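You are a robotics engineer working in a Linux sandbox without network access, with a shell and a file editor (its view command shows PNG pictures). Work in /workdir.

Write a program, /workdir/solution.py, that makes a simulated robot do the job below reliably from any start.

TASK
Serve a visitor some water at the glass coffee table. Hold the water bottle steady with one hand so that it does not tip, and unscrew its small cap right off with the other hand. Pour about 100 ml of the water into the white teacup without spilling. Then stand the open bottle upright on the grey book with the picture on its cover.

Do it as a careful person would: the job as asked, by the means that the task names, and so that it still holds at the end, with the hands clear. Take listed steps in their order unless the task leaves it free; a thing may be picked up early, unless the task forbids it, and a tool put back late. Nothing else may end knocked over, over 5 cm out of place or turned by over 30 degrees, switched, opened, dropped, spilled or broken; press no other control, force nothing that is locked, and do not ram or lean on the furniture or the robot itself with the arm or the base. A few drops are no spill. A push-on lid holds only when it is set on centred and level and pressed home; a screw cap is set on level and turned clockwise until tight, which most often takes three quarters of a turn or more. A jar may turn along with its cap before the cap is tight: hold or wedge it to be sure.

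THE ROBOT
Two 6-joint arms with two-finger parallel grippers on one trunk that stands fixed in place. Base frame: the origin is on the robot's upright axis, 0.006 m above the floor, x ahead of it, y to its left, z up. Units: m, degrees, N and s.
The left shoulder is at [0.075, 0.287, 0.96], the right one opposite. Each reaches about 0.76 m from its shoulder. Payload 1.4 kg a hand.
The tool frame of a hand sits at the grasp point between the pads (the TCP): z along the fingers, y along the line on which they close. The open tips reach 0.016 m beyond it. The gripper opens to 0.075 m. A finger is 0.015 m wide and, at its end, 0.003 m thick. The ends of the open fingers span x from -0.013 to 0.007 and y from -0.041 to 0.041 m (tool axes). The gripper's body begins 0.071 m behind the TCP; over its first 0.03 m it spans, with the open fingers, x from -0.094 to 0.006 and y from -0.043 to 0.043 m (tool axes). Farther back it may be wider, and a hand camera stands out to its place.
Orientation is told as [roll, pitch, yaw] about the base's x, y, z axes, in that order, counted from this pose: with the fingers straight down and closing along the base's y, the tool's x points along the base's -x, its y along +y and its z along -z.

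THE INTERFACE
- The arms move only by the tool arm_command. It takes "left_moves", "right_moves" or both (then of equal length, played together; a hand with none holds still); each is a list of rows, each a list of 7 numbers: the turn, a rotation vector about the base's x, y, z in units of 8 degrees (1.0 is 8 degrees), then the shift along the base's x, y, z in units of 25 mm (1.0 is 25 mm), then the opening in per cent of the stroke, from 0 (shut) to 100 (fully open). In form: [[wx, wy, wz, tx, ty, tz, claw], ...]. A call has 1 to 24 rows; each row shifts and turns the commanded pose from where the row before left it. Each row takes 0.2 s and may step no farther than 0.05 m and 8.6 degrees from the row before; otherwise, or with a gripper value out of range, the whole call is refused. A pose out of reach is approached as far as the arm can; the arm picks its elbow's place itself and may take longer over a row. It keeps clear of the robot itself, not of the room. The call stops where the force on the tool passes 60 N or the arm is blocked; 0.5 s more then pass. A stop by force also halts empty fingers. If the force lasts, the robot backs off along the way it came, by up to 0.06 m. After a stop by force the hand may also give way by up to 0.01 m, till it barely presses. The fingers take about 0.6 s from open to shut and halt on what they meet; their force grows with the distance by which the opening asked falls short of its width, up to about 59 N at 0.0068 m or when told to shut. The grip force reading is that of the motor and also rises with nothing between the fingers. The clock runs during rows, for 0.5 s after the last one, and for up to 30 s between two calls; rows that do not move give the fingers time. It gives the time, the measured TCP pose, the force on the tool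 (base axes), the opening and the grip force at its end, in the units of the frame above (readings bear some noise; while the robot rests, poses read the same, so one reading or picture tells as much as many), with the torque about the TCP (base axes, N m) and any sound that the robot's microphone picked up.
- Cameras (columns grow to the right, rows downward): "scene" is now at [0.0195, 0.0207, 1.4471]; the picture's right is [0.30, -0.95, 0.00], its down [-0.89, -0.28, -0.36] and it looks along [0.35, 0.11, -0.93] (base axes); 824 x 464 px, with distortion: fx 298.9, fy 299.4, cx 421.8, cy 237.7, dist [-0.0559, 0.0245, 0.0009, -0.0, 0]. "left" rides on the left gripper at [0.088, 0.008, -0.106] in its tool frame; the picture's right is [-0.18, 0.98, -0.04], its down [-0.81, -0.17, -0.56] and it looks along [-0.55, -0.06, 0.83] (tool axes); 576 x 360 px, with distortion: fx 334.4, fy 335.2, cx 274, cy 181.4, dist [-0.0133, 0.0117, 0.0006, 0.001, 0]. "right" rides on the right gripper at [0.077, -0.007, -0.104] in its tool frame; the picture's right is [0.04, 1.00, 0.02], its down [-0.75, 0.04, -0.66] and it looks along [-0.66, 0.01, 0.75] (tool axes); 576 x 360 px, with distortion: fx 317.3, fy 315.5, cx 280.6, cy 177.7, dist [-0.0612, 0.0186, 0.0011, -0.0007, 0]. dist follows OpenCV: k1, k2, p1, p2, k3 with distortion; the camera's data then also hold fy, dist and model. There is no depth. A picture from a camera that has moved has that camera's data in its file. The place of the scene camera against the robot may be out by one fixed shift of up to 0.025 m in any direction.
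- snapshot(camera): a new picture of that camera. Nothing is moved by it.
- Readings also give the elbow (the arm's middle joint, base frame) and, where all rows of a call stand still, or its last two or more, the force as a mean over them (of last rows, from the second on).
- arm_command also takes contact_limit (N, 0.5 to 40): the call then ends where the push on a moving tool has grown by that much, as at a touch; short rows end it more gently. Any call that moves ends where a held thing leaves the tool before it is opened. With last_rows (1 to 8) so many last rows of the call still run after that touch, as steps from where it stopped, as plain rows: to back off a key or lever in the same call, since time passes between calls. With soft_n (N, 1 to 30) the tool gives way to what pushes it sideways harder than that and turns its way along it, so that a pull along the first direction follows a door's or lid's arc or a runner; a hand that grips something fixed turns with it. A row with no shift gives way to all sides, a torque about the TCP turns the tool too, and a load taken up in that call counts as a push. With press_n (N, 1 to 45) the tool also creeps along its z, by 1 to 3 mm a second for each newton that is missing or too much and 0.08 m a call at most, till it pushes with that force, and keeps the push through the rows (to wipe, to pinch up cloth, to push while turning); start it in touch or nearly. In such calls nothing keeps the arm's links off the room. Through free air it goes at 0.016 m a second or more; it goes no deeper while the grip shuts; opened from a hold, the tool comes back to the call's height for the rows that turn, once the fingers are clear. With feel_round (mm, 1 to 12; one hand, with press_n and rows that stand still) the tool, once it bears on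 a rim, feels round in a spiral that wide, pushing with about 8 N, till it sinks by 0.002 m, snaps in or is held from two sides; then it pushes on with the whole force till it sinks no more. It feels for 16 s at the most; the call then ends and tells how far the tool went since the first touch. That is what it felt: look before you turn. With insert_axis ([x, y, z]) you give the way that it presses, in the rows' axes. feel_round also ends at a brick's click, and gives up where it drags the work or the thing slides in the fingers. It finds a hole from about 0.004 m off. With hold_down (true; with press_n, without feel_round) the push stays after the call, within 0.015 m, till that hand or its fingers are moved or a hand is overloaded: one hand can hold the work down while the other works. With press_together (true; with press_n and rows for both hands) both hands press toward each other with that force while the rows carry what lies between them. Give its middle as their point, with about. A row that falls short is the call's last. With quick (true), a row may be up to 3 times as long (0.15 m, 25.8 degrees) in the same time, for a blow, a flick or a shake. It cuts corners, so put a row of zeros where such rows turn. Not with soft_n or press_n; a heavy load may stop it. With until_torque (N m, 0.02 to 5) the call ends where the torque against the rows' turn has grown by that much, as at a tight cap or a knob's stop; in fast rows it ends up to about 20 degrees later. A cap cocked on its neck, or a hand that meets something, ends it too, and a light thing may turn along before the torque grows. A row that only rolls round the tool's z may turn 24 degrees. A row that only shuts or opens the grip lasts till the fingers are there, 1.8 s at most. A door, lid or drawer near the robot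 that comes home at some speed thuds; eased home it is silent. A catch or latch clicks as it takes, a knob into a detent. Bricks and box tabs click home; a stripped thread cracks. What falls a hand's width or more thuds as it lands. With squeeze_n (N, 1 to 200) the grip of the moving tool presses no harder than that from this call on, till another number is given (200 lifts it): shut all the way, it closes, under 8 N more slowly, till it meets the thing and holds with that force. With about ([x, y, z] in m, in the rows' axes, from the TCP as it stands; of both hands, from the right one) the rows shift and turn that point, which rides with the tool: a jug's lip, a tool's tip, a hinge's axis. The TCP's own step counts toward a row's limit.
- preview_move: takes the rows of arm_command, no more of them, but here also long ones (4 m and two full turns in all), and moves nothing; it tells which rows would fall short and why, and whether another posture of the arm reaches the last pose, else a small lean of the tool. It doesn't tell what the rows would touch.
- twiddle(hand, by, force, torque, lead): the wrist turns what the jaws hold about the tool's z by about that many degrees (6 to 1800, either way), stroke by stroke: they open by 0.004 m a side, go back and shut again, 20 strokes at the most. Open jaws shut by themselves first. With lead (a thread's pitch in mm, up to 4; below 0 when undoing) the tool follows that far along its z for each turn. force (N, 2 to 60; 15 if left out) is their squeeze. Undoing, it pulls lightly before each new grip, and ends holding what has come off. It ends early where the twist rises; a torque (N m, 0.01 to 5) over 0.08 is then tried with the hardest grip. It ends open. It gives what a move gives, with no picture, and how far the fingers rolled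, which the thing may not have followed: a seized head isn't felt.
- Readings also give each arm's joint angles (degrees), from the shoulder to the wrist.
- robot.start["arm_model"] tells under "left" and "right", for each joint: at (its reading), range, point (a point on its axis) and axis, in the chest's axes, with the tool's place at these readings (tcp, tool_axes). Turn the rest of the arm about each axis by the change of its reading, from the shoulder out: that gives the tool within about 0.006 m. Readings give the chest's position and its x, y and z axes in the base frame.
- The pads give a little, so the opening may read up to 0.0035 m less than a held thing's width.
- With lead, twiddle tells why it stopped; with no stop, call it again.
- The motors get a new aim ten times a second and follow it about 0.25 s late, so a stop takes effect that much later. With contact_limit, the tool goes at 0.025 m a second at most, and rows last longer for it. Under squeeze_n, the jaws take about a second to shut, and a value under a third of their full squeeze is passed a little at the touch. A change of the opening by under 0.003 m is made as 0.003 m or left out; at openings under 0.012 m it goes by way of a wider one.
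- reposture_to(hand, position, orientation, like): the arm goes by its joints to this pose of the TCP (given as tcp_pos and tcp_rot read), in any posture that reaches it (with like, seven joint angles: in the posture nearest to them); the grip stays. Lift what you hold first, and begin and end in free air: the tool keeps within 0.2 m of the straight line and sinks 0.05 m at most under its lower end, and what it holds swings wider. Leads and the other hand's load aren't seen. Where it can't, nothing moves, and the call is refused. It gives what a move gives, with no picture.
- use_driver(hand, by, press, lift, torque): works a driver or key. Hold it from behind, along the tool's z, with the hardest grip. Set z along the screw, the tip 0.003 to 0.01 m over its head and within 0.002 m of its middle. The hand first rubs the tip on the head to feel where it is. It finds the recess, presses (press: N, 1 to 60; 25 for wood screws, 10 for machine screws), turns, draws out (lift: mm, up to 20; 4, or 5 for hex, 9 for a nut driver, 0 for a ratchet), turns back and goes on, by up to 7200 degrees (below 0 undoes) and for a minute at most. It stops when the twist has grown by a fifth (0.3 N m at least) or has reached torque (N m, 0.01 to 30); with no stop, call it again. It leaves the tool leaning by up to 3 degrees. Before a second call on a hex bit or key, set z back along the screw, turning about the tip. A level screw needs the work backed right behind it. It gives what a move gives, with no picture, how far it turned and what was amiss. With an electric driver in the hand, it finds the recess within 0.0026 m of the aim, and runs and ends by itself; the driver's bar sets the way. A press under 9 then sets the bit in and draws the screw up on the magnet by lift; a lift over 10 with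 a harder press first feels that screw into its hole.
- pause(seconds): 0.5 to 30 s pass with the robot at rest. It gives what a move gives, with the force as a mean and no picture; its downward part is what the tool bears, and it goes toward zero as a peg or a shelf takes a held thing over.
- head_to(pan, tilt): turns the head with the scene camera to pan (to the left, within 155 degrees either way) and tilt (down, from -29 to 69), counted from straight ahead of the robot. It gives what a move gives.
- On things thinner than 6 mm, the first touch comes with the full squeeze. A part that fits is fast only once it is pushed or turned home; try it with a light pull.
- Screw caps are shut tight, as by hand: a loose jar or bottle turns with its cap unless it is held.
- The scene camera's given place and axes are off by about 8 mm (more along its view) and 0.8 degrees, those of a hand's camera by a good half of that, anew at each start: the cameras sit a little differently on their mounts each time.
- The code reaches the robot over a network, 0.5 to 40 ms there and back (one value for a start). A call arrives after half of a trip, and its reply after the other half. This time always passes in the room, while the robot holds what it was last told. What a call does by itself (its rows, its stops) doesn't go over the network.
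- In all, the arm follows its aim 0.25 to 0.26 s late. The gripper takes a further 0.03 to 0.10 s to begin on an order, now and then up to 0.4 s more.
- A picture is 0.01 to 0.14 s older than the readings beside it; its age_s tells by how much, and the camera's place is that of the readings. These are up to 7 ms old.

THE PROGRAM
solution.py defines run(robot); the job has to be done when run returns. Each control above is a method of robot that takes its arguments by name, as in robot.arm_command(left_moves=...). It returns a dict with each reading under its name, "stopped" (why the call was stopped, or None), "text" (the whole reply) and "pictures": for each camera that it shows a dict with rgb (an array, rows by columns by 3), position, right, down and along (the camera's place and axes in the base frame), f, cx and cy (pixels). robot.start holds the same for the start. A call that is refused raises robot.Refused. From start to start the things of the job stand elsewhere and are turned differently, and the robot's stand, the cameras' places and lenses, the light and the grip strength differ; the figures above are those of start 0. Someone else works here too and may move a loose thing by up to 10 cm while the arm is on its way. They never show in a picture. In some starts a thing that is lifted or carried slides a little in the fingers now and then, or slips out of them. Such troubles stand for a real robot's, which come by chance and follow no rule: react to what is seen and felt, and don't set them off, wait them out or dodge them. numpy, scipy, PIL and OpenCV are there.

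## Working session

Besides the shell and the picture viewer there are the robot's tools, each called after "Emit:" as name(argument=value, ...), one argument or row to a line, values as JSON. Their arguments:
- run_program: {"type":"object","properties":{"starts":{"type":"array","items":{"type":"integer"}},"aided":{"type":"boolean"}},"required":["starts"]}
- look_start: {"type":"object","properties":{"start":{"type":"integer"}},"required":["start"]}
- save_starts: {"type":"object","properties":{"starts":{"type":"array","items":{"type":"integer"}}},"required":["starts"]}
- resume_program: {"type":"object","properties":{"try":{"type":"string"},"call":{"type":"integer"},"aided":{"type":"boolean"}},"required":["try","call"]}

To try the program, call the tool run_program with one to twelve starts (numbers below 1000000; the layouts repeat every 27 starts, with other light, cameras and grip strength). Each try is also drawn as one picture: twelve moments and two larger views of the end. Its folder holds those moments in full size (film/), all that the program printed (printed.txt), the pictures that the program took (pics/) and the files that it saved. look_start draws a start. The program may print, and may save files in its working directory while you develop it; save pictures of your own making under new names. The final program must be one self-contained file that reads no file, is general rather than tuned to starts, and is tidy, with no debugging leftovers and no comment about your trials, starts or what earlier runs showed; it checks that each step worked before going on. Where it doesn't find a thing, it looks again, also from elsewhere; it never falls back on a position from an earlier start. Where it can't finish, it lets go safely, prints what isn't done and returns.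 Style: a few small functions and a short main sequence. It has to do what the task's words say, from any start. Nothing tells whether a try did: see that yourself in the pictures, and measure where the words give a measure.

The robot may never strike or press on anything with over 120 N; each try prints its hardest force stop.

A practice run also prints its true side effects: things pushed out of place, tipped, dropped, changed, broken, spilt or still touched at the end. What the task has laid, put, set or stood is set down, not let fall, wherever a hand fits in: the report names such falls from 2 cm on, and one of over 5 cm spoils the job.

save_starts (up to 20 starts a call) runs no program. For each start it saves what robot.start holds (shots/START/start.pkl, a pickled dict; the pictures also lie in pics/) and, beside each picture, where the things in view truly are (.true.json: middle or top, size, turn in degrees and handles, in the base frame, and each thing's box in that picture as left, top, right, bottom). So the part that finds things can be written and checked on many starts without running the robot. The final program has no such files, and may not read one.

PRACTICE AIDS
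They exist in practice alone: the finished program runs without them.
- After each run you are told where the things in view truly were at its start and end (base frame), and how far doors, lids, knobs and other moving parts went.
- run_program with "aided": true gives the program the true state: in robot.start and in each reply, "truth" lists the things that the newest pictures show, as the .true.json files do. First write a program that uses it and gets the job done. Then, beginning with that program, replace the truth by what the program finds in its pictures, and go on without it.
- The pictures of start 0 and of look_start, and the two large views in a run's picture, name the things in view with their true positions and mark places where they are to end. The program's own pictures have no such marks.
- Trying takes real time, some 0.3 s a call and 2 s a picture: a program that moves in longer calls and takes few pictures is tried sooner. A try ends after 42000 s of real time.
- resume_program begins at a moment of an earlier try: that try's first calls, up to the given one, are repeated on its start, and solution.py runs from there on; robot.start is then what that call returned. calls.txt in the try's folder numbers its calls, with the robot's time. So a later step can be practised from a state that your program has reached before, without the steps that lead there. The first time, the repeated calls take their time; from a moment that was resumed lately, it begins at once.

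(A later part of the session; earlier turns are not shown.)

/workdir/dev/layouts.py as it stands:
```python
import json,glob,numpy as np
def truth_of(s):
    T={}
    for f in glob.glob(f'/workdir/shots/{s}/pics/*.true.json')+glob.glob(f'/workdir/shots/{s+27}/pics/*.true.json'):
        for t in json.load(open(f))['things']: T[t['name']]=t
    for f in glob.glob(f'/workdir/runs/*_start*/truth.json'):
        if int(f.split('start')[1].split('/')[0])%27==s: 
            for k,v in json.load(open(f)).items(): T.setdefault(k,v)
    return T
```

```bash
cd /workdir && wc -l src/*.py dev/*.py lib.py && cat src/a_geom.py src/b_arm.py
```

```text
  104 src/a_geom.py
  124 src/b_arm.py
  210 src/c_see.py
  198 src/d_plan.py
  276 src/e_job.py
   29 dev/aid.py
   18 dev/cam.py
   21 dev/e1.py
   19 dev/e10.py
   28 dev/e2.py
   25 dev/e3.py
   32 dev/e4.py
   42 dev/e5.py
   45 dev/e6.py
   19 dev/e7.py
   15 dev/e8.py
   15 dev/e9.py
   46 dev/kin.py
    9 dev/layouts.py
   76 dev/mot.py
    7 dev/near.py
   10 dev/show.py
   13 dev/slip.py
    9 dev/sub.py
   15 dev/x_far.py
   16 dev/x_low.py
   40 lib.py
 1461 total
import cv2
import numpy as np
from scipy import ndimage, optimize
from scipy.spatial.transform import Rotation

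X, Y, Z = 0, 1, 2

# Sizes of the things (m). The table's height is a first guess that the hand cameras correct.
TABLE_HALF, TABLE_HEIGHT = np.array([0.458, 0.261]), 0.41
BOOK_HALF, BOOKS_HEIGHT = np.array([0.133, 0.103]), 0.065
BOTTLE_HEIGHT, CAP_MIDDLE, NECK_RING, LABEL_MIDDLE, LABEL_RADIUS = 0.213, 0.2095, 0.199, 0.08, 0.0308
CUP_RADIUS, CUP_HEIGHT = 0.042, 0.062

# ---------------------------------------------------------------- poses and arm geometry
# A pose is a 4 x 4 matrix in the base frame. These functions also take whole arrays of them.

JOINT_LOW = np.array([-148, -88, 14, -88, 2, -118])
JOINT_HIGH = np.array([173, 118, 142, 88, 178, 118])
STIFFNESS = np.array([80, 80, 80, 10, 10, 10])  # N m / rad
FRICTION = np.array([0.12, 0.6, 0.35, 0.2, 0.2, 0.25])  # degrees by which the joints trail

# Balls that cover an arm: link (forearm, wrist, tool), place on that link, radius.
BALLS = np.array(
    [[0, 0, 0, 0, 0.06], [0, 0.07, 0, 0.06, 0.05], [0, 0.13, 0, 0.06, 0.04],
     [0, 0.19, 0, 0.06, 0.04], [0, 0.245, 0, 0.06, 0.045], [1, 0.07, 0, 0.06, 0.04],
     [2, -0.044, 0, -0.17, 0.04], [2, -0.044, 0, -0.125, 0.04],
     [2, 0.072, 0, -0.11, 0.03], [2, 0.04, 0, -0.095, 0.02]]
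    + [[2, x, s * y, z, r] for x, y, z, r in [(-0.02, 0.025, -0.08, 0.03), (-0.07, 0.025, -0.08, 0.025),
                                              (-0.015, 0.04, -0.03, 0.018), (0, 0.038, 0.005, 0.008)]
       for s in (1, -1)])


def vec(x, y, z):
    return np.stack(np.broadcast_arrays(x, y, z), -1).astype(float)


def shift(p):
    pose = np.zeros(np.shape(p)[:-1] + (4, 4)) + np.eye(4)
    pose[..., :3, 3] = p
    return pose


def turn(axis, degrees):
    pose = np.zeros(np.shape(degrees) + (4, 4)) + np.eye(4)
    i, j, a = (axis + 1) % 3, (axis + 2) % 3, np.radians(degrees)
    pose[..., i, i] = pose[..., j, j] = np.cos(a)
    pose[..., j, i], pose[..., i, j] = np.sin(a), -np.sin(a)
    return pose


def up(height):
    return shift(vec(0, 0, height))


def place(pose):
    return pose[..., :3, 3]


def pointing(yaw, pitch):
    """Hand with its fingers toward yaw and pitched down, jaws level and camera underneath."""
    return turn(Z, yaw) @ turn(Y, np.add(pitch, 90))


def links(side, q):
    """Forearm, wrist and tool poses at joint angles q; side is 1 for the left arm, -1 for the right."""
    q = np.moveaxis(np.asarray(q, float), -1, 0)
    forearm = (shift([0.06, 0.3 * side, 0.96]) @ turn(Z, -side * q[0]) @ shift([0.02, 0, 0])
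               @ turn(Y, q[1]) @ up(0.264) @ turn(Y, q[2] - 90))
    wrist = forearm @ shift([0.245, 0, 0.06]) @ turn(Y, q[3])
    tool = (wrist @ shift([0.074, 0, 0]) @ turn(Z, side * (q[4] - 90)) @ turn(X, -side * q[5])
            @ turn(Y, 90) @ shift([0.044, 0, 0.1663]))
    return forearm, wrist, tool


def joints(side, pose):
    """Joint angles that give a tool pose; see slack for whether the arm has them."""
    x, y, z = (pose[..., :3, k] for k in range(3))
    w = place(pose) - 0.044 * x - 0.1663 * z - [0.06, 0.3 * side, 0.96]
    swing = np.arctan2(w[..., Y], w[..., X])
    across = [v[..., Y] * np.cos(swing) - v[..., X] * np.sin(swing) for v in (x, y, z)]
    pitch = np.arctan2(z[..., X] * np.cos(swing) + z[..., Y] * np.sin(swing), -z[..., Z])
    out = np.hypot(w[..., X], w[..., Y]) - 0.02 - 0.074 * np.sin(pitch)
    high = w[..., Z] + 0.074 * np.cos(pitch)
    upper, fore = 0.264, np.hypot(0.245, 0.06)
    stretch = (out ** 2 + high ** 2 - upper ** 2 - fore ** 2) / (2 * upper * fore)
    bend = np.arccos(np.clip(stretch, -1, 1)) - np.sqrt(2 * np.maximum(stretch - 1, 0))
    shoulder = np.arctan2(out, high) - np.arctan2(fore * np.sin(bend), upper + fore * np.cos(bend))
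    elbow = bend + np.arctan2(0.06, 0.245)
    return np.degrees(np.stack([-side * swing, shoulder, elbow, np.pi - pitch - shoulder - elbow,
                                np.pi / 2 + side * np.arcsin(np.clip(across[Z], -1, 1)),
                                -side * np.arctan2(across[X], across[Y])], -1))


def slack(q):
    """Degrees that are left to the nearest joint limit; below zero where the pose is out of reach."""
    low, high = q - JOINT_LOW, JOINT_HIGH - q
    low[..., 2] *= abs(low[..., 2]) / 100  # the last degrees of a stretched elbow add little reach
    return np.minimum(low * [1, 1, 1, 0.7, 0.5, 1], high * [1, 2, 1, 1, 0.5, 1]).min(-1)


def balls(side, q):
    """Centres of the balls that cover the arm."""
    frames = np.stack(links(side, q), -3)[..., BALLS[:, 0].astype(int), :, :]
    return place(frames) + np.einsum("...ij,...j", frames[..., :3, :3], BALLS[:, 1:4])


def length(v):
    return np.linalg.norm(v, axis=-1)


def unit(v):
    return v / length(v)[..., None]


def between(start, end, count=40):
    """Poses along the straight way from start to end."""
    t = np.linspace(0, 1, count)[:, None]
    poses = shift(place(start) + t * (place(end) - place(start)))
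    twist = Rotation.from_matrix(end[:3, :3] @ start[:3, :3].T).as_rotvec()
    poses[:, :3, :3] = Rotation.from_rotvec(t * twist).as_matrix() @ start[:3, :3]
    return poses


def steps(poses):
    """Turns (rotation vectors in degrees) and shifts from each pose to the next."""
    turns = poses[1:, :3, :3] @ poses[:-1, :3, :3].swapaxes(1, 2)
    return Rotation.from_matrix(turns).as_rotvec(degrees=True), np.diff(place(poses), axis=0)


# ---------------------------------------------------------------- moving an arm

class Trouble(Exception):
    """A step did not work."""


class Arm:
    def __init__(self, robot, name, side):
        self.robot, self.name, self.side = robot, name, side
        self.reply, self.other = robot.start, None
        self.goal = self.pose  # where the hand is meant to be
        self.aim = self.pose  # what the motors were last told
        self.claw = 100
        self.load = 0  # newtons that the hand bears
        self.drag = self.trim = 0  # degrees by which the joints are led: for their friction, and for what else is left
        self.eye = find_eye_error(robot.snapshot(camera=name)["pictures"][name], self.pose)

    def reading(self, key):
        return self.reply[f"{self.name}_{key}"]

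    @property
    def pose(self):
        pose = shift(self.reading("tcp_pos"))
        pose[:3, :3] = Rotation.from_euler("xyz", self.reading("tcp_rot"), degrees=True).as_matrix() * [-1, 1, -1]
        return pose

    def sag(self, q):
        """Degrees by which each joint gives under one newton at the TCP."""
        heights = place(links(self.side, q + 0.01 * np.eye(7, 6))[2])[:, Z]
        return np.degrees((heights[:6] - heights[6]) / np.radians(0.01) / STIFFNESS)

    def send(self, aims, **options):
        for first in range(0, len(aims), 24):
            part = np.array([self.aim, *aims[first:first + 24]])
            rows = [[*map(float, w / 8), *map(float, d / 0.025), self.claw] for w, d in zip(*steps(part))]
            self.reply = self.other.reply = self.robot.arm_command(**{self.name + "_moves": rows}, **options)
            self.aim = part[-1]
            if self.reply["stopped"] or "out of reach" in self.reply["text"]:
                for arm in (self, self.other):
                    arm.goal = arm.aim = arm.pose
                raise Trouble(f"the {self.name} arm was stopped: {self.reply['stopped'] or 'out of reach'}")

    def aim_for(self, q, step):
        """What the motors have to be told for the joints to make this step and come to rest at q."""
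        self.drag = (self.drag + 4 * step).clip(-FRICTION, FRICTION)
        return links(self.side, q + self.sag(q) * self.load + self.drag + self.trim)[2]

    def follow(self, poses, speed=0.1, weight=0):
        """Go along closely spaced poses, easing in and out, and take up a weight on the way."""
        q = joints(self.side, poses)
        if slack(q).min() < min(0, slack(q[0]) - 1):
            raise Trouble(f"the {self.name} arm cannot reach that far")
        turns, shifts = steps(poses)
        gone = np.r_[0, np.cumsum(np.maximum(length(shifts), length(turns) * 0.005) + 1e-9)]
        row = np.arange(np.ceil(gone[-1] / (0.2 * speed)) + 2) + 1
        marks = np.r_[0, np.cumsum(np.minimum(np.minimum(row, row[::-1]), 3))]
        q = np.stack([np.interp(marks / marks[-1] * gone[-1], gone, angle) for angle in q.T], -1)
        self.goal, aims = poses[-1], []
        for angles, step in zip(q[1:], np.diff(q, axis=0)):
            self.trim = self.trim * np.exp(-length(step) / 60)
            self.load += weight / len(row)
            aims.append(self.aim_for(angles, step))
        self.send(aims)

    def line(self, pose, speed=0.08, weight=0):
        self.follow(between(self.goal, pose), speed, weight)

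    def settle(self):
        """Take out what friction and sag have left between the hand and its goal."""
        q = joints(self.side, self.goal)
        for _ in range(4):
            error = (q - joints(self.side, self.pose)).clip(-1.5, 1.5)
            if length(place(self.goal - self.pose)) < 0.002 and abs(error).max() < 1:
                break
            self.trim = self.trim + 0.8 * error
            self.send([self.aim_for(q, error)])

    def lower(self, depth):
        """Go down until what the hand carries stands on something, and leave its weight there."""
        start, lags = self.goal, []
        for drop in np.arange(0.004, depth, 0.004):
            self.line(up(-drop) @ start)
            lags.append(self.pose[Z, 3] + drop)
            if lags[-1] - min(lags[-5:]) > 0.007 and len(lags) > 3:
                self.goal, self.load, self.drag, self.trim = self.pose, 0, 0, 0
                return self.send([self.goal])
        raise Trouble("there is nothing under the hand")

    def fingers(self, claw, squeeze=22):
        """Open or shut the fingers; gives the gap at which they end."""
        self.claw = claw
        self.send([self.aim] * 4, squeeze_n=squeeze)
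        return self.reading("finger_gap")

    def look(self):
        picture = self.robot.snapshot(camera=self.name)["pictures"][self.name]
        if self.reading("finger_gap") > 0.0745:
            self.eye = max(self.eye, find_eye_error(picture, self.pose), key=lambda found: found[1])
        return View(picture, shift(self.pose[:3, :3] @ self.eye[0]))
```

```bash
cd /workdir && cat src/c_see.py
```

```text
# ---------------------------------------------------------------- finding things in pictures

class View:
    """A picture together with its camera, which is first moved by the pose given."""

    def __init__(self, picture, moved=np.eye(4)):
        self.rgb = picture["rgb"].astype(np.float32)
        self.light, self.red = np.log(self.rgb.mean(-1) + 8), np.log(self.rgb[..., 0] + 8)
        self.ink = (self.rgb[..., 2] - 1.2 * self.rgb[..., 0]) / self.rgb.mean()  # high where it is dark blue
        u, _, vt = np.linalg.svd(np.array([picture[axis] for axis in ("right", "down", "along")], float).T)
        self.axes, self.position = moved[:3, :3] @ u @ vt, place(moved @ shift(picture["position"]))
        self.lens = np.array([[picture["f"], 0, picture["cx"]],
                              [0, picture.get("fy", picture["f"]), picture["cy"]], [0, 0, 1]], float)
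        self.distortion = np.array(picture.get("dist", [0] * 5), float)

    def pixels(self, points):
        v = (points - self.position) @ self.axes
        x, y = (np.clip(v[..., k] / v[..., Z].clip(1e-3), -2, 2) for k in (X, Y))
        k1, k2, p1, p2, k3 = self.distortion
        r = x * x + y * y
        scale = 1 + r * (k1 + r * (k2 + r * k3)) + 2 * p1 * y + 2 * p2 * x
        return np.stack([x * scale + p2 * r, y * scale + p1 * r], -1) * self.lens.diagonal()[:2] + self.lens[:2, 2]

    def rays(self, pixels):
        flat = cv2.undistortPoints(np.array(pixels, float).reshape(-1, 1, 2), self.lens, self.distortion)[:, 0]
        rays = (vec(*flat.T, 1) @ self.axes.T).reshape(np.shape(pixels)[:-1] + (3,))
        return rays / length(rays)[..., None]

    def at_height(self, pixels, z):
        rays = self.rays(pixels)
        return self.position + rays * (z - self.position[Z]) / rays[..., Z:]

    def sample(self, image, points, outside=np.nan):
        """Values of an image at the points where it shows these places."""
        pixels = np.moveaxis(self.pixels(points), -1, 0)
        return ndimage.map_coordinates(image, pixels[::-1], order=1, cval=outside)


def edges(image):
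    """Direction of the steps in an image, as complex numbers no larger than 1."""
    x, y = (np.nan_to_num(ndimage.gaussian_filter(image, 1.2, order)) for order in [(1, 0), (0, 1)])
    return (x + 1j * y) / np.sqrt(x ** 2 + y ** 2 + 0.04 ** 2)


def ridges(image):
    """Doubled direction of the thin bright lines in an image, as complex numbers no larger than 1."""
    xx, xy, yy = (np.nan_to_num(ndimage.gaussian_filter(image, 1.2, order)) for order in [(2, 0), (1, 1), (0, 2)])
    bend = yy - xx - 2j * xy
    proud = np.nan_to_num(image - ndimage.grey_opening(np.nan_to_num(image), 7))
    return bend / np.hypot(abs(bend), 0.015) * proud / np.hypot(proud, 0.08) * (xx + yy < 0)


def match(view, image, feature, drawing, middle, reach, cell, size, yaws=(0,), scales=(1,), allowed=None):
    """Lay a drawing of a level thing over the picture, within reach of middle; gives its best pose and the fit."""
    steps_out = np.arange(-reach - size, reach + size, cell)
    points = middle + vec(steps_out[:, None], steps_out, 0)
    seen = feature(view.sample(image, points))
    open_to = (length(points - middle) <= reach) & (True if allowed is None else allowed(points))
    near = np.arange(-round(size / cell), round(size / cell) + 1) * cell
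    found = []
    for yaw in yaws:
        for scale in scales:
            local = vec(near[:, None], near, 0) @ turn(Z, yaw)[:3, :3] / scale
            drawn = feature(drawing(local[..., X], local[..., Y]).astype(np.float32))
            fit = sum(cv2.filter2D(np.float32(part(seen)), -1, np.float32(part(drawn)), borderType=cv2.BORDER_CONSTANT)
                      for part in (np.real, np.imag)) * open_to / (abs(drawn) ** 2).sum()
            found.append((shift(points.reshape(-1, 3)[fit.argmax()]) @ turn(Z, yaw), scale, fit.max()))
    return max(found, key=lambda one: one[2])


def inside(u, v, half):
    return np.minimum(half[0] - abs(u), half[1] - abs(v))


def over(pose, half, points):
    """How far inside a level rectangle the points lie."""
    return inside(*np.moveaxis((points - place(pose)) @ pose[:3, :2], -1, 0), half)


def find_table(view, bottle):
    """The table shows as the bright frame round its glass."""
    return match(view, view.light, ridges, lambda u, v: 0.4 * np.exp(-((inside(u, v, TABLE_HALF) - 0.01) / 0.011) ** 2),
                 bottle, 0.5, 0.006, 0.58, np.arange(0, 180, 1.5), (0.98, 1.02))


def find_book(view, table):
    """The grey book shows as a light cover with a dark teal band, lying on a black book."""
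    def cover(u, v):
        return ((inside(u, v, BOOK_HALF) / 0.005 + 0.5).clip(0, 1)
                - (inside(u, v + 0.062, (0.104, 0.0235)) / 0.005 + 0.5).clip(0, 1)) * 0.5
    return match(view, view.red, edges, cover, place(table @ up(BOOKS_HEIGHT)), 0.45, 0.006, 0.2,
                 range(0, 360, 6), (0.93, 1, 1.07), lambda points: over(table, TABLE_HALF, points) > 0)


def find_ring(view, middle, reach, allowed=None):
    """The cup shows as the bright ring of its rim."""
    return match(view, view.light, ridges, lambda u, v: 0.4 * np.exp(-((np.hypot(u, v) - CUP_RADIUS) / 0.004) ** 2),
                 middle, reach, 0.0025, 0.06, scales=(0.9, 0.95, 1, 1.05, 1.1), allowed=allowed)


def find_eye_error(picture, hand):
    """How far a hand's camera sits from its given place (tool axes), judged by where it sees the open fingertips."""
    def tip(side):
        def wedge(u, v):
            return (np.max([u, side * v + 0.65 * u - 0.0017, 0.28 * u - side * v - 0.0017], 0) / 0.0005 + 0.5).clip(0, 1)
        return match(view, view.light, edges, wedge, vec(0, side * 0.04, 0), 0.02, 0.0003, 0.01)

    frame = shift([0.003, 0, 0.016]) @ turn(Y, -33)
    view = View(picture, np.linalg.inv(hand @ frame))
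    (one, _, fit), (two, _, other_fit) = tip(1), tip(-1)
    position = (view.position - place(one + two) / 2) * 0.0802 / length(place(one - two))
    return frame[:3, :3] @ (position - view.position), min(fit, other_fit)


def blueness(view):
    red, green, blue = np.moveaxis(view.rgb * (view.rgb.mean() / view.rgb.mean((0, 1))) ** 0.5, -1, 0)
    return (blue - red) / (blue + red + 12)


def ring(radius, z, count=72):
    angle = np.linspace(0, 2 * np.pi, count, endpoint=False)
    return vec(radius * np.cos(angle), radius * np.sin(angle), z)


def outline(view, pose, shape, angles):
    """Points on the outline of a convex shape and the ways out of it there, at angles from its side toward its top."""
    eye = place(np.linalg.inv(pose) @ shift(view.position))
    ray = shape.mean(0) - eye
    across = unit(np.cross(ray, [0, 0, 1]))
    ways = turn(Z, angles)[:, :2, X] @ [across, np.cross(across, unit(ray))]
    return shape[((shape - eye) @ ways.T / ((shape - eye) @ ray)[:, None]).argmax(0)], ways


def astride(points, ways):
    """Pairs of points that lie on either side of an edge, some close to it and some farther off."""
    return points + np.multiply.outer([-1, 1], ways * np.resize([0.0005, 0.001, 0.002], len(points))[:, None])


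def locate(view, image, pairs, guess, reach, tilts=(0, 0)):
    """Pose near guess at which the image falls from the first point of each pair to the second, and the fit."""
    def pose(x, y, z, roll, pitch):
        middle = pairs.mean((0, 1))
        return guess @ shift(middle + vec(x, y, z)) @ turn(X, roll) @ turn(Y, pitch) @ shift(-middle)

    def fit(*values):
        poses = pose(*values)
        high, low = view.sample(image, pairs @ poses[..., :3, :3].swapaxes(2, 3) + place(poses)[:, None]).swapaxes(0, 1)
        return np.nan_to_num((high - low) / np.hypot(high - low, 0.5)).mean(-1)

    values, score = best(fit, *np.outer([*np.broadcast_to(reach, 3), *tilts], [-1, 1]))
    return pose(*values), score


def blue_spots(view):
    """Where a thing as wide as the cap would have to be to show as each of the largest blue patches."""
    blue = blueness(view)
    labels, count = ndimage.label(ndimage.gaussian_filter(blue, 0.8) > 0.15)
    for label in np.argsort(-ndimage.sum(blue ** 2, labels, range(1, count + 1)))[:8] + 1:
        rays = view.rays(np.argwhere(labels == label)[:, ::-1])
        ray = unit(rays.mean(0))
        yield view.position + ray * 0.032 / (np.ptp(rays @ unit(np.cross(ray, [0, 0, 1]))) + 0.004)


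def find_top(view, guess):
    """Rough place of the blue cap, or of the blue ring that it leaves on the neck, seen from nearby."""
    for spot in blue_spots(view):
        if length(spot - guess) < 0.055:
            return spot
    raise Trouble("the top of the bottle is not where it was")


def find_cap(view, guess):
    """Middle of the cap as it sits when shut, from its sides and the ring below it."""
    guess = shift(find_top(view, guess) + [0, 0, 0.005])
    shape = np.r_[ring(0.0157, 0), ring(0.0157, -0.004), ring(0.0157, NECK_RING - 0.002 - CAP_MIDDLE)]
    pairs = astride(*outline(view, guess, shape, np.r_[-20:10:2, 170:200:2, 200:340:7]))
    pose, fit = locate(view, 4 * blueness(view).clip(0), pairs, guess, 0.015)
    note("cap fit", fit, place(pose), place(pose - guess))
    if fit < 0.4:
        raise Trouble("the cap is not in sight")
    return place(pose)


def find_label(view, guess, reach):
    """Pose of the bottle, from the thin stripe and the band round its label, seen from the side."""
    eye = place(np.linalg.inv(guess) @ shift(view.position)) * [1, 1, 0]
    side = ring(LABEL_RADIUS, 0, 120)
    side = side[side @ eye > LABEL_RADIUS * (LABEL_RADIUS + 0.15 * length(eye))]
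    band, stripe = side + [0, 0, 0.0625], side + [0, 0, 0.111]
    ends = outline(view, guess, ring(LABEL_RADIUS, 0.064), [0, 180] * 9)
    pairs = np.concatenate([astride(band, vec(0, 0, -1)), astride(*ends),
                            [stripe, stripe + vec(0, 0, np.resize([0.002, -0.002], len(side)))]], 1)
    pose, fit = locate(view, view.ink, pairs, guess, reach, (7, 7))
    note("label fit", round(fit, 2), (place(up(-0.08) @ np.linalg.inv(guess) @ pose @ up(0.08)) * 1000).round(1), Rotation.from_matrix(guess[:3, :3].T @ pose[:3, :3]).as_rotvec(degrees=True).round(1)[:2])
    if fit < 0.42:
        raise Trouble("the bottle does not stand where it should")
    return pose


def label_marks(view, pose):
    """Pairs of light and dark points, spread over the print on the bottle's label, by which to know it again."""
    random = np.random.default_rng(0)
    spots = np.mgrid[130:231:20, 67:106:7.5].reshape(2, -1, 1) + random.uniform(-1, 1, (2, 36, 200)) * [[[10]], [[3.5]]]
    angles, heights = np.stack([spots, spots + random.uniform(-1, 1, spots.shape) * [[[6]], [[3]]]], 1)
    pairs = place(turn(Z, angles) @ shift(vec(LABEL_RADIUS, 0, heights / 1000)))
    light, dark = view.sample(view.red, place(pose @ shift(pairs)), 0)
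    contrast = light - dark
    return pairs[:, contrast >= np.maximum(np.sort(contrast)[:, -8:-7], np.quantile(contrast, 0.9))]
```

```bash
cd /workdir && cat src/d_plan.py
```

```text
# ---------------------------------------------------------------- choosing poses and ways
# The bottle's frame lies in the middle of its foot, with x the way that the holding hand points.

GRIP = up(LABEL_MIDDLE) @ pointing(0, 22)
BESIDE = shift([-0.052, 0, 0.103]) @ pointing(0, 28)
FACING = shift([-0.085, 0, 0.15]) @ pointing(0, 38)
HOVER = shift([-0.085, 0, 0.255]) @ pointing(0, 50)
BOTTLE_BALLS = np.array([[0, 0, z, r] for z, r in [(0.025, 0.036), (0.075, 0.034), (0.125, 0.034), (0.2, 0.018)]])
PINCH = up(0.008) @ pointing(0, 75)  # the hand on the cap, from the cap's middle
STROKE = np.linspace(-50, 50, 21)  # degrees that the hand turns the cap at one go
FIRST_TILT, LAST_TILT = 36, 97  # degrees between which the bottle is tilted over the cup
ALL_ROUND, SHARED = (-180, 180), [(0.2, 0.65), (-0.35, 0.35)]  # yaws; x and y where both arms may reach
PARK = np.array([-80, 5, 100, 10, 90, 0])


def standing(x, y, z, yaw):
    return shift(vec(x, y, z)) @ turn(Z, yaw)


def pouring(cup, heading, spin, tilt):
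    """Bottle tilted with its lip over the cup, as low as its foot and the rim allow."""
    t = np.radians(tilt)
    height = BOTTLE_HEIGHT * np.cos(t) + 0.021 * np.sin(t) + np.interp(tilt, [FIRST_TILT, 55], [0.085, 0.03])
    return (shift(cup) @ turn(Z, heading) @ shift(vec(-0.013, 0, np.maximum(height, CUP_HEIGHT + 0.032)))
            @ turn(Y, tilt) @ shift([-0.011, 0, -BOTTLE_HEIGHT]) @ turn(Z, spin))


def viewing(target, heading, elevation, distance, roll):
    """Hand whose camera has the target in view, just beyond the fingertips."""
    return (shift(target) @ turn(Z, heading) @ turn(Y, elevation) @ shift(vec(-distance, 0, 0)) @ turn(X, roll)
            @ pointing(0, 24) @ shift([-0.081, 0, 0.104]))


def best(score, *ranges, effort=5):
    """Search the ranges for the values with the highest score; gives those values and their score."""
    random = np.random.default_rng(0)
    low, high = np.array(ranges, float).T
    tries = random.uniform(low, high, (120, effort * len(ranges), len(ranges)))
    for keep, spread in [(80, 0.1), (60, 0.07), (40, 0.05), (30, 0.03), (20, 0.02), (10, 0.01), (5, 0.005), (1, 0)]:
        scores = score(*np.vstack(tries).T[..., None]).reshape(len(tries), -1)
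        top = tries[np.arange(len(tries)), scores.argmax(1)][np.argsort(-scores.max(1))[:keep], None]
        tries = np.hstack([top, top + random.normal(0, spread, (keep, 3 * effort + 3, len(ranges))) * (high - low)]).clip(low, high)
    return top[0, 0], scores.max()


def worst(*margins):
    """Joint score of margins that count as ample at 1 and as none at 0; the smallest weighs most."""
    margins = np.array(np.broadcast_arrays(*margins))
    return margins.min(0).clip(max=1) + 0.1 * (margins.clip(max=2).mean(0) - 1)


def from_arm(points, arm, poses):
    """Distance from points to an arm at these poses."""
    centres = balls(arm.side, joints(arm.side, poses))
    return (length(points[..., None, :] - centres[..., None, :, :]) - BALLS[:, 4]).min(-1)


class Layout:
    """Where the things stand, and which poses and ways of the arms that leaves free."""

    def __init__(self):
        self.table = self.book = None  # poses of the middles of their tops
        self.bottle = self.cup = self.cap = None  # middles of their feet
        self.holder, self.hold = None, GRIP  # the arm that has the bottle, and its hand's pose in the bottle's frame

    def room(self, points, bottle=False):
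        """Distance from points to the robot's trunk or the nearest thing on the table."""
        blocks = [(shift([0.045, 0, 0.85]), (0.11, 0.41, 0.03), 0), (up(0.5), (0, 0, 1), 0.09)]
        if self.book is not None:
            blocks.append((self.book @ up(-0.1), (*BOOK_HALF + 0.01, 0.1), 0))
            blocks.append((self.book @ up(-0.125), (*BOOK_HALF + 0.035, 0.1), 0.02))
        for foot, radius, height in [(self.cup, 0.065, CUP_HEIGHT), (self.cap, 0.02, 0.013),
                                     (self.bottle if bottle else None, 0.03, BOTTLE_HEIGHT)]:
            if foot is not None:
                blocks.append((shift(foot), (0, 0, height), radius))
        nearest = np.inf
        for pose, half, radius in blocks:
            out = abs((points - place(pose)) @ pose[:3, :3]) - half
            aside, above = length(out[..., :2].clip(0)) - radius, out[..., Z]
            nearest = np.minimum(nearest, np.hypot(aside.clip(0), above.clip(0)) + np.maximum(aside, above).clip(max=0))
        return nearest

    def free_spot(self, spots, radius):
        """Margin of a place on the table for a thing of that radius."""
        inside = (TABLE_HALF - abs((spots - place(self.table)) @ self.table[:3, :2])).min(-1)
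        return ((np.minimum(inside - 0.02, self.room(spots)) - radius) / 0.04).min(-1)

    def margins(self, arm, q, other=None, bottle=False):
        """Margin of each posture against joint limits, things, the table and the other arm at the poses given."""
        centres, radii = balls(arm.side, q), BALLS[:, 4]
        top = TABLE_HEIGHT if self.table is None else self.table[Z, 3]
        gaps = np.minimum(self.room(centres, bottle), centres[..., Z] - top + 0.02)
        if other is not None:
            gaps = np.minimum(gaps, from_arm(centres, arm.other, other) + np.where(radii < 0.02, 0.055, -0.01))
        return np.minimum((slack(q) - 3) / 10, (gaps - radii).min(-1) / 0.04)

    def ease(self, arm, poses, other=None, bottle=False):
        return self.margins(arm, joints(arm.side, poses), other, bottle).min(-1)

    def access(self, arm, frame):
        """Margin for taking the bottle from a place, or standing it there."""
        hold = self.hold if arm is self.holder else GRIP
        return self.ease(arm, frame @ np.array([HOVER, FACING, BESIDE, hold, up(0.04) @ hold]))

    def plan_grip(self, arm):
        """Yaw at which to take the bottle where it stands."""
        return best(lambda yaw: worst(self.access(arm, standing(*self.bottle, yaw))), ALL_ROUND)

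    def plan_handover(self, arm):
        """Place (x, y) on the table and this arm's and the other's yaw for holding the bottle there."""
        def score(x, y, mine, theirs):
            z = self.table[Z, 3]
            return worst(self.free_spot(vec(x, y, z), 0.035), self.access(arm, standing(x, y, z, mine)),
                         self.access(arm.other, standing(x, y, z, theirs)))
        return best(score, *SHARED, ALL_ROUND, ALL_ROUND)

    def plan_uncapping(self, holder, in_place=False, yaws=ALL_ROUND):
        """Place (x, y) on the table, the holder's yaw, and the other hand's yaw in the middle of a stroke."""
        def score(x, y, yaw, twist):
            frame = standing(x, y, self.table[Z, 3], yaw)
            caps = standing(x, y, self.table[Z, 3] + CAP_MIDDLE + np.array([0.05, 0, 0, 0, 0.05]),
                            twist + STROKE[[0, 0, 10, -1, -1]])
            return worst(2 if in_place else self.free_spot(place(frame), 0.035), self.access(holder, frame),
                         self.ease(holder.other, caps @ PINCH, frame @ GRIP))
        return best(score, *(zip(self.bottle[:2], self.bottle[:2]) if in_place else SHARED), yaws, ALL_ROUND)

    def plan_cap_rest(self, arm):
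        """Place (x, y) and yaw for laying the cap down, well out of the bottle's way."""
        def score(x, y, yaw):
            spot = vec(x, y, self.table[Z, 3])
            poses = standing(x, y, self.table[Z, 3] + np.array([0.045, 0.12]), yaw) @ PINCH
            lowest = joints(arm.side, up(-0.055) @ poses[:, 0])
            return worst(self.free_spot(spot, 0.03), length(spot - self.bottle)[:, 0] / 0.15,
                         self.ease(arm, poses, arm.other.goal, True), slack(lowest) / 13,
                         (self.room(balls(arm.side, lowest)) - BALLS[:, 4]).min(-1) / 0.03)
        return best(score, (0.1, 0.7), (-0.7, 0.7), ALL_ROUND)

    def plan_pour(self, arm):
        """Heading and spin of the bottle for pouring, then the other hand's view of the cup."""
        def score(heading, spin, *view):
            frames = pouring(self.cup, heading, spin, np.array([FIRST_TILT, 55, 80, LAST_TILT]))
            eye = viewing(self.cup + [0, 0, CUP_HEIGHT], *view)
            sight = self.cup + (place(eye @ shift(BALLS[8, 1:4])) - self.cup) * np.array([[0.35], [0.5], [0.7]])
            bottle = place(frames[:, :, None] @ shift(BOTTLE_BALLS[:, :3]))
            return worst(self.ease(arm, frames @ self.hold), self.ease(arm.other, eye, frames @ self.hold),
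                         (self.room(bottle[:, :, :2]) - BOTTLE_BALLS[:2, 3]).min((1, 2)) / 0.025,
                         (from_arm(bottle, arm.other, eye) - BOTTLE_BALLS[:, 3]).min((1, 2)) / 0.06,
                         from_arm(sight[:, None], arm, frames[:, 1:] @ self.hold).min((1, 2)) / 0.04,
                         1.4 - abs(spin[:, 0]) / 70, (0.62 - view[2][:, 0]) / 0.25, (view[1][:, 0] - 25) / 25,
                         (1 - np.cos(np.radians(view[0] - heading))[:, 0]) / 0.6)
        return best(score, ALL_ROUND, (-60, 60), ALL_ROUND, (35, 62), (0.24, 0.55), (-120, 120))

    def plan_view(self, arm, target):
        """Heading, elevation, distance and roll for a look at the target from above."""
        def score(*view):
            eye = viewing(target, *view)
            return worst(self.ease(arm, eye, arm.other.goal, True), view[1][:, 0] / 55, (0.75 - view[2][:, 0]) / 0.3,
                         (eye[:, 0, Z, 3] - TABLE_HEIGHT - BOTTLE_HEIGHT) / 0.06)
        return best(score, ALL_ROUND, (35, 90), (0.35, 0.6), ALL_ROUND)

    def plan_book(self, arm):
        """Place (along and across the book, from its middle) and yaw for standing the bottle on it."""
        def score(along, across, yaw):
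            frame = shift(place(self.book @ shift(vec(along, across, 0)))) @ turn(Z, yaw)
            bare = Layout()
            bare.table, bare.cup, bare.holder, bare.hold = self.book, self.cup, self.holder, self.hold
            return worst(bare.access(arm, frame), 1.1 - np.hypot(along / 0.13, across / 0.085)[:, 0])
        return best(score, (-0.07, 0.07), (-0.045, 0.045), ALL_ROUND)

    def plan_way(self, arm, end):
        """Poses on a clear way from the arm's goal to the pose end."""
        ends = joints(arm.side, np.array([arm.goal, end]))

        def way(bulge, count):
            t = np.linspace(0, 1, count)[:, None]
            return ends[0] + t * (ends[1] - ends[0]) + np.sin(np.pi * t) * bulge

        def margins(q):
            found = self.margins(arm, q, arm.other.goal, arm is not self.holder)
            if arm is self.holder:
                frames = links(arm.side, q)[2] @ np.linalg.inv(self.hold)
                gaps = self.room(place(frames[..., None, :, :] @ shift(BOTTLE_BALLS[:, :3]))) - BOTTLE_BALLS[:, 3]
                tilts = np.degrees(np.arccos(frames[..., Z, Z].clip(-1, 1)))
                found = np.min([found, gaps.min(-1) / 0.03, (frames[..., Z, 3] - self.table[Z, 3]) / 0.03,
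                                (max(tilts[..., [0, -1]].max(), 12) + 8 - tilts) / 6], 0)
            return found

        def score(*bulge):
            bulge = np.stack(bulge, -1)
            return -((1.25 - margins(way(bulge, 16))).clip(0) ** 2).sum(-1) - (length(bulge[:, 0]) / 100) ** 2

        direct = margins(way(0, 60))
        q = way(0 if direct.min() > 1.1 else best(score, *[(-45, 45)] * 6, effort=1)[0], 60)
        if margins(q).min() < min(*direct[[0, -1]] - 0.15, 0):
            raise Trouble(f"the {arm.name} arm has no clear way")
        return links(arm.side, q)[2]
```

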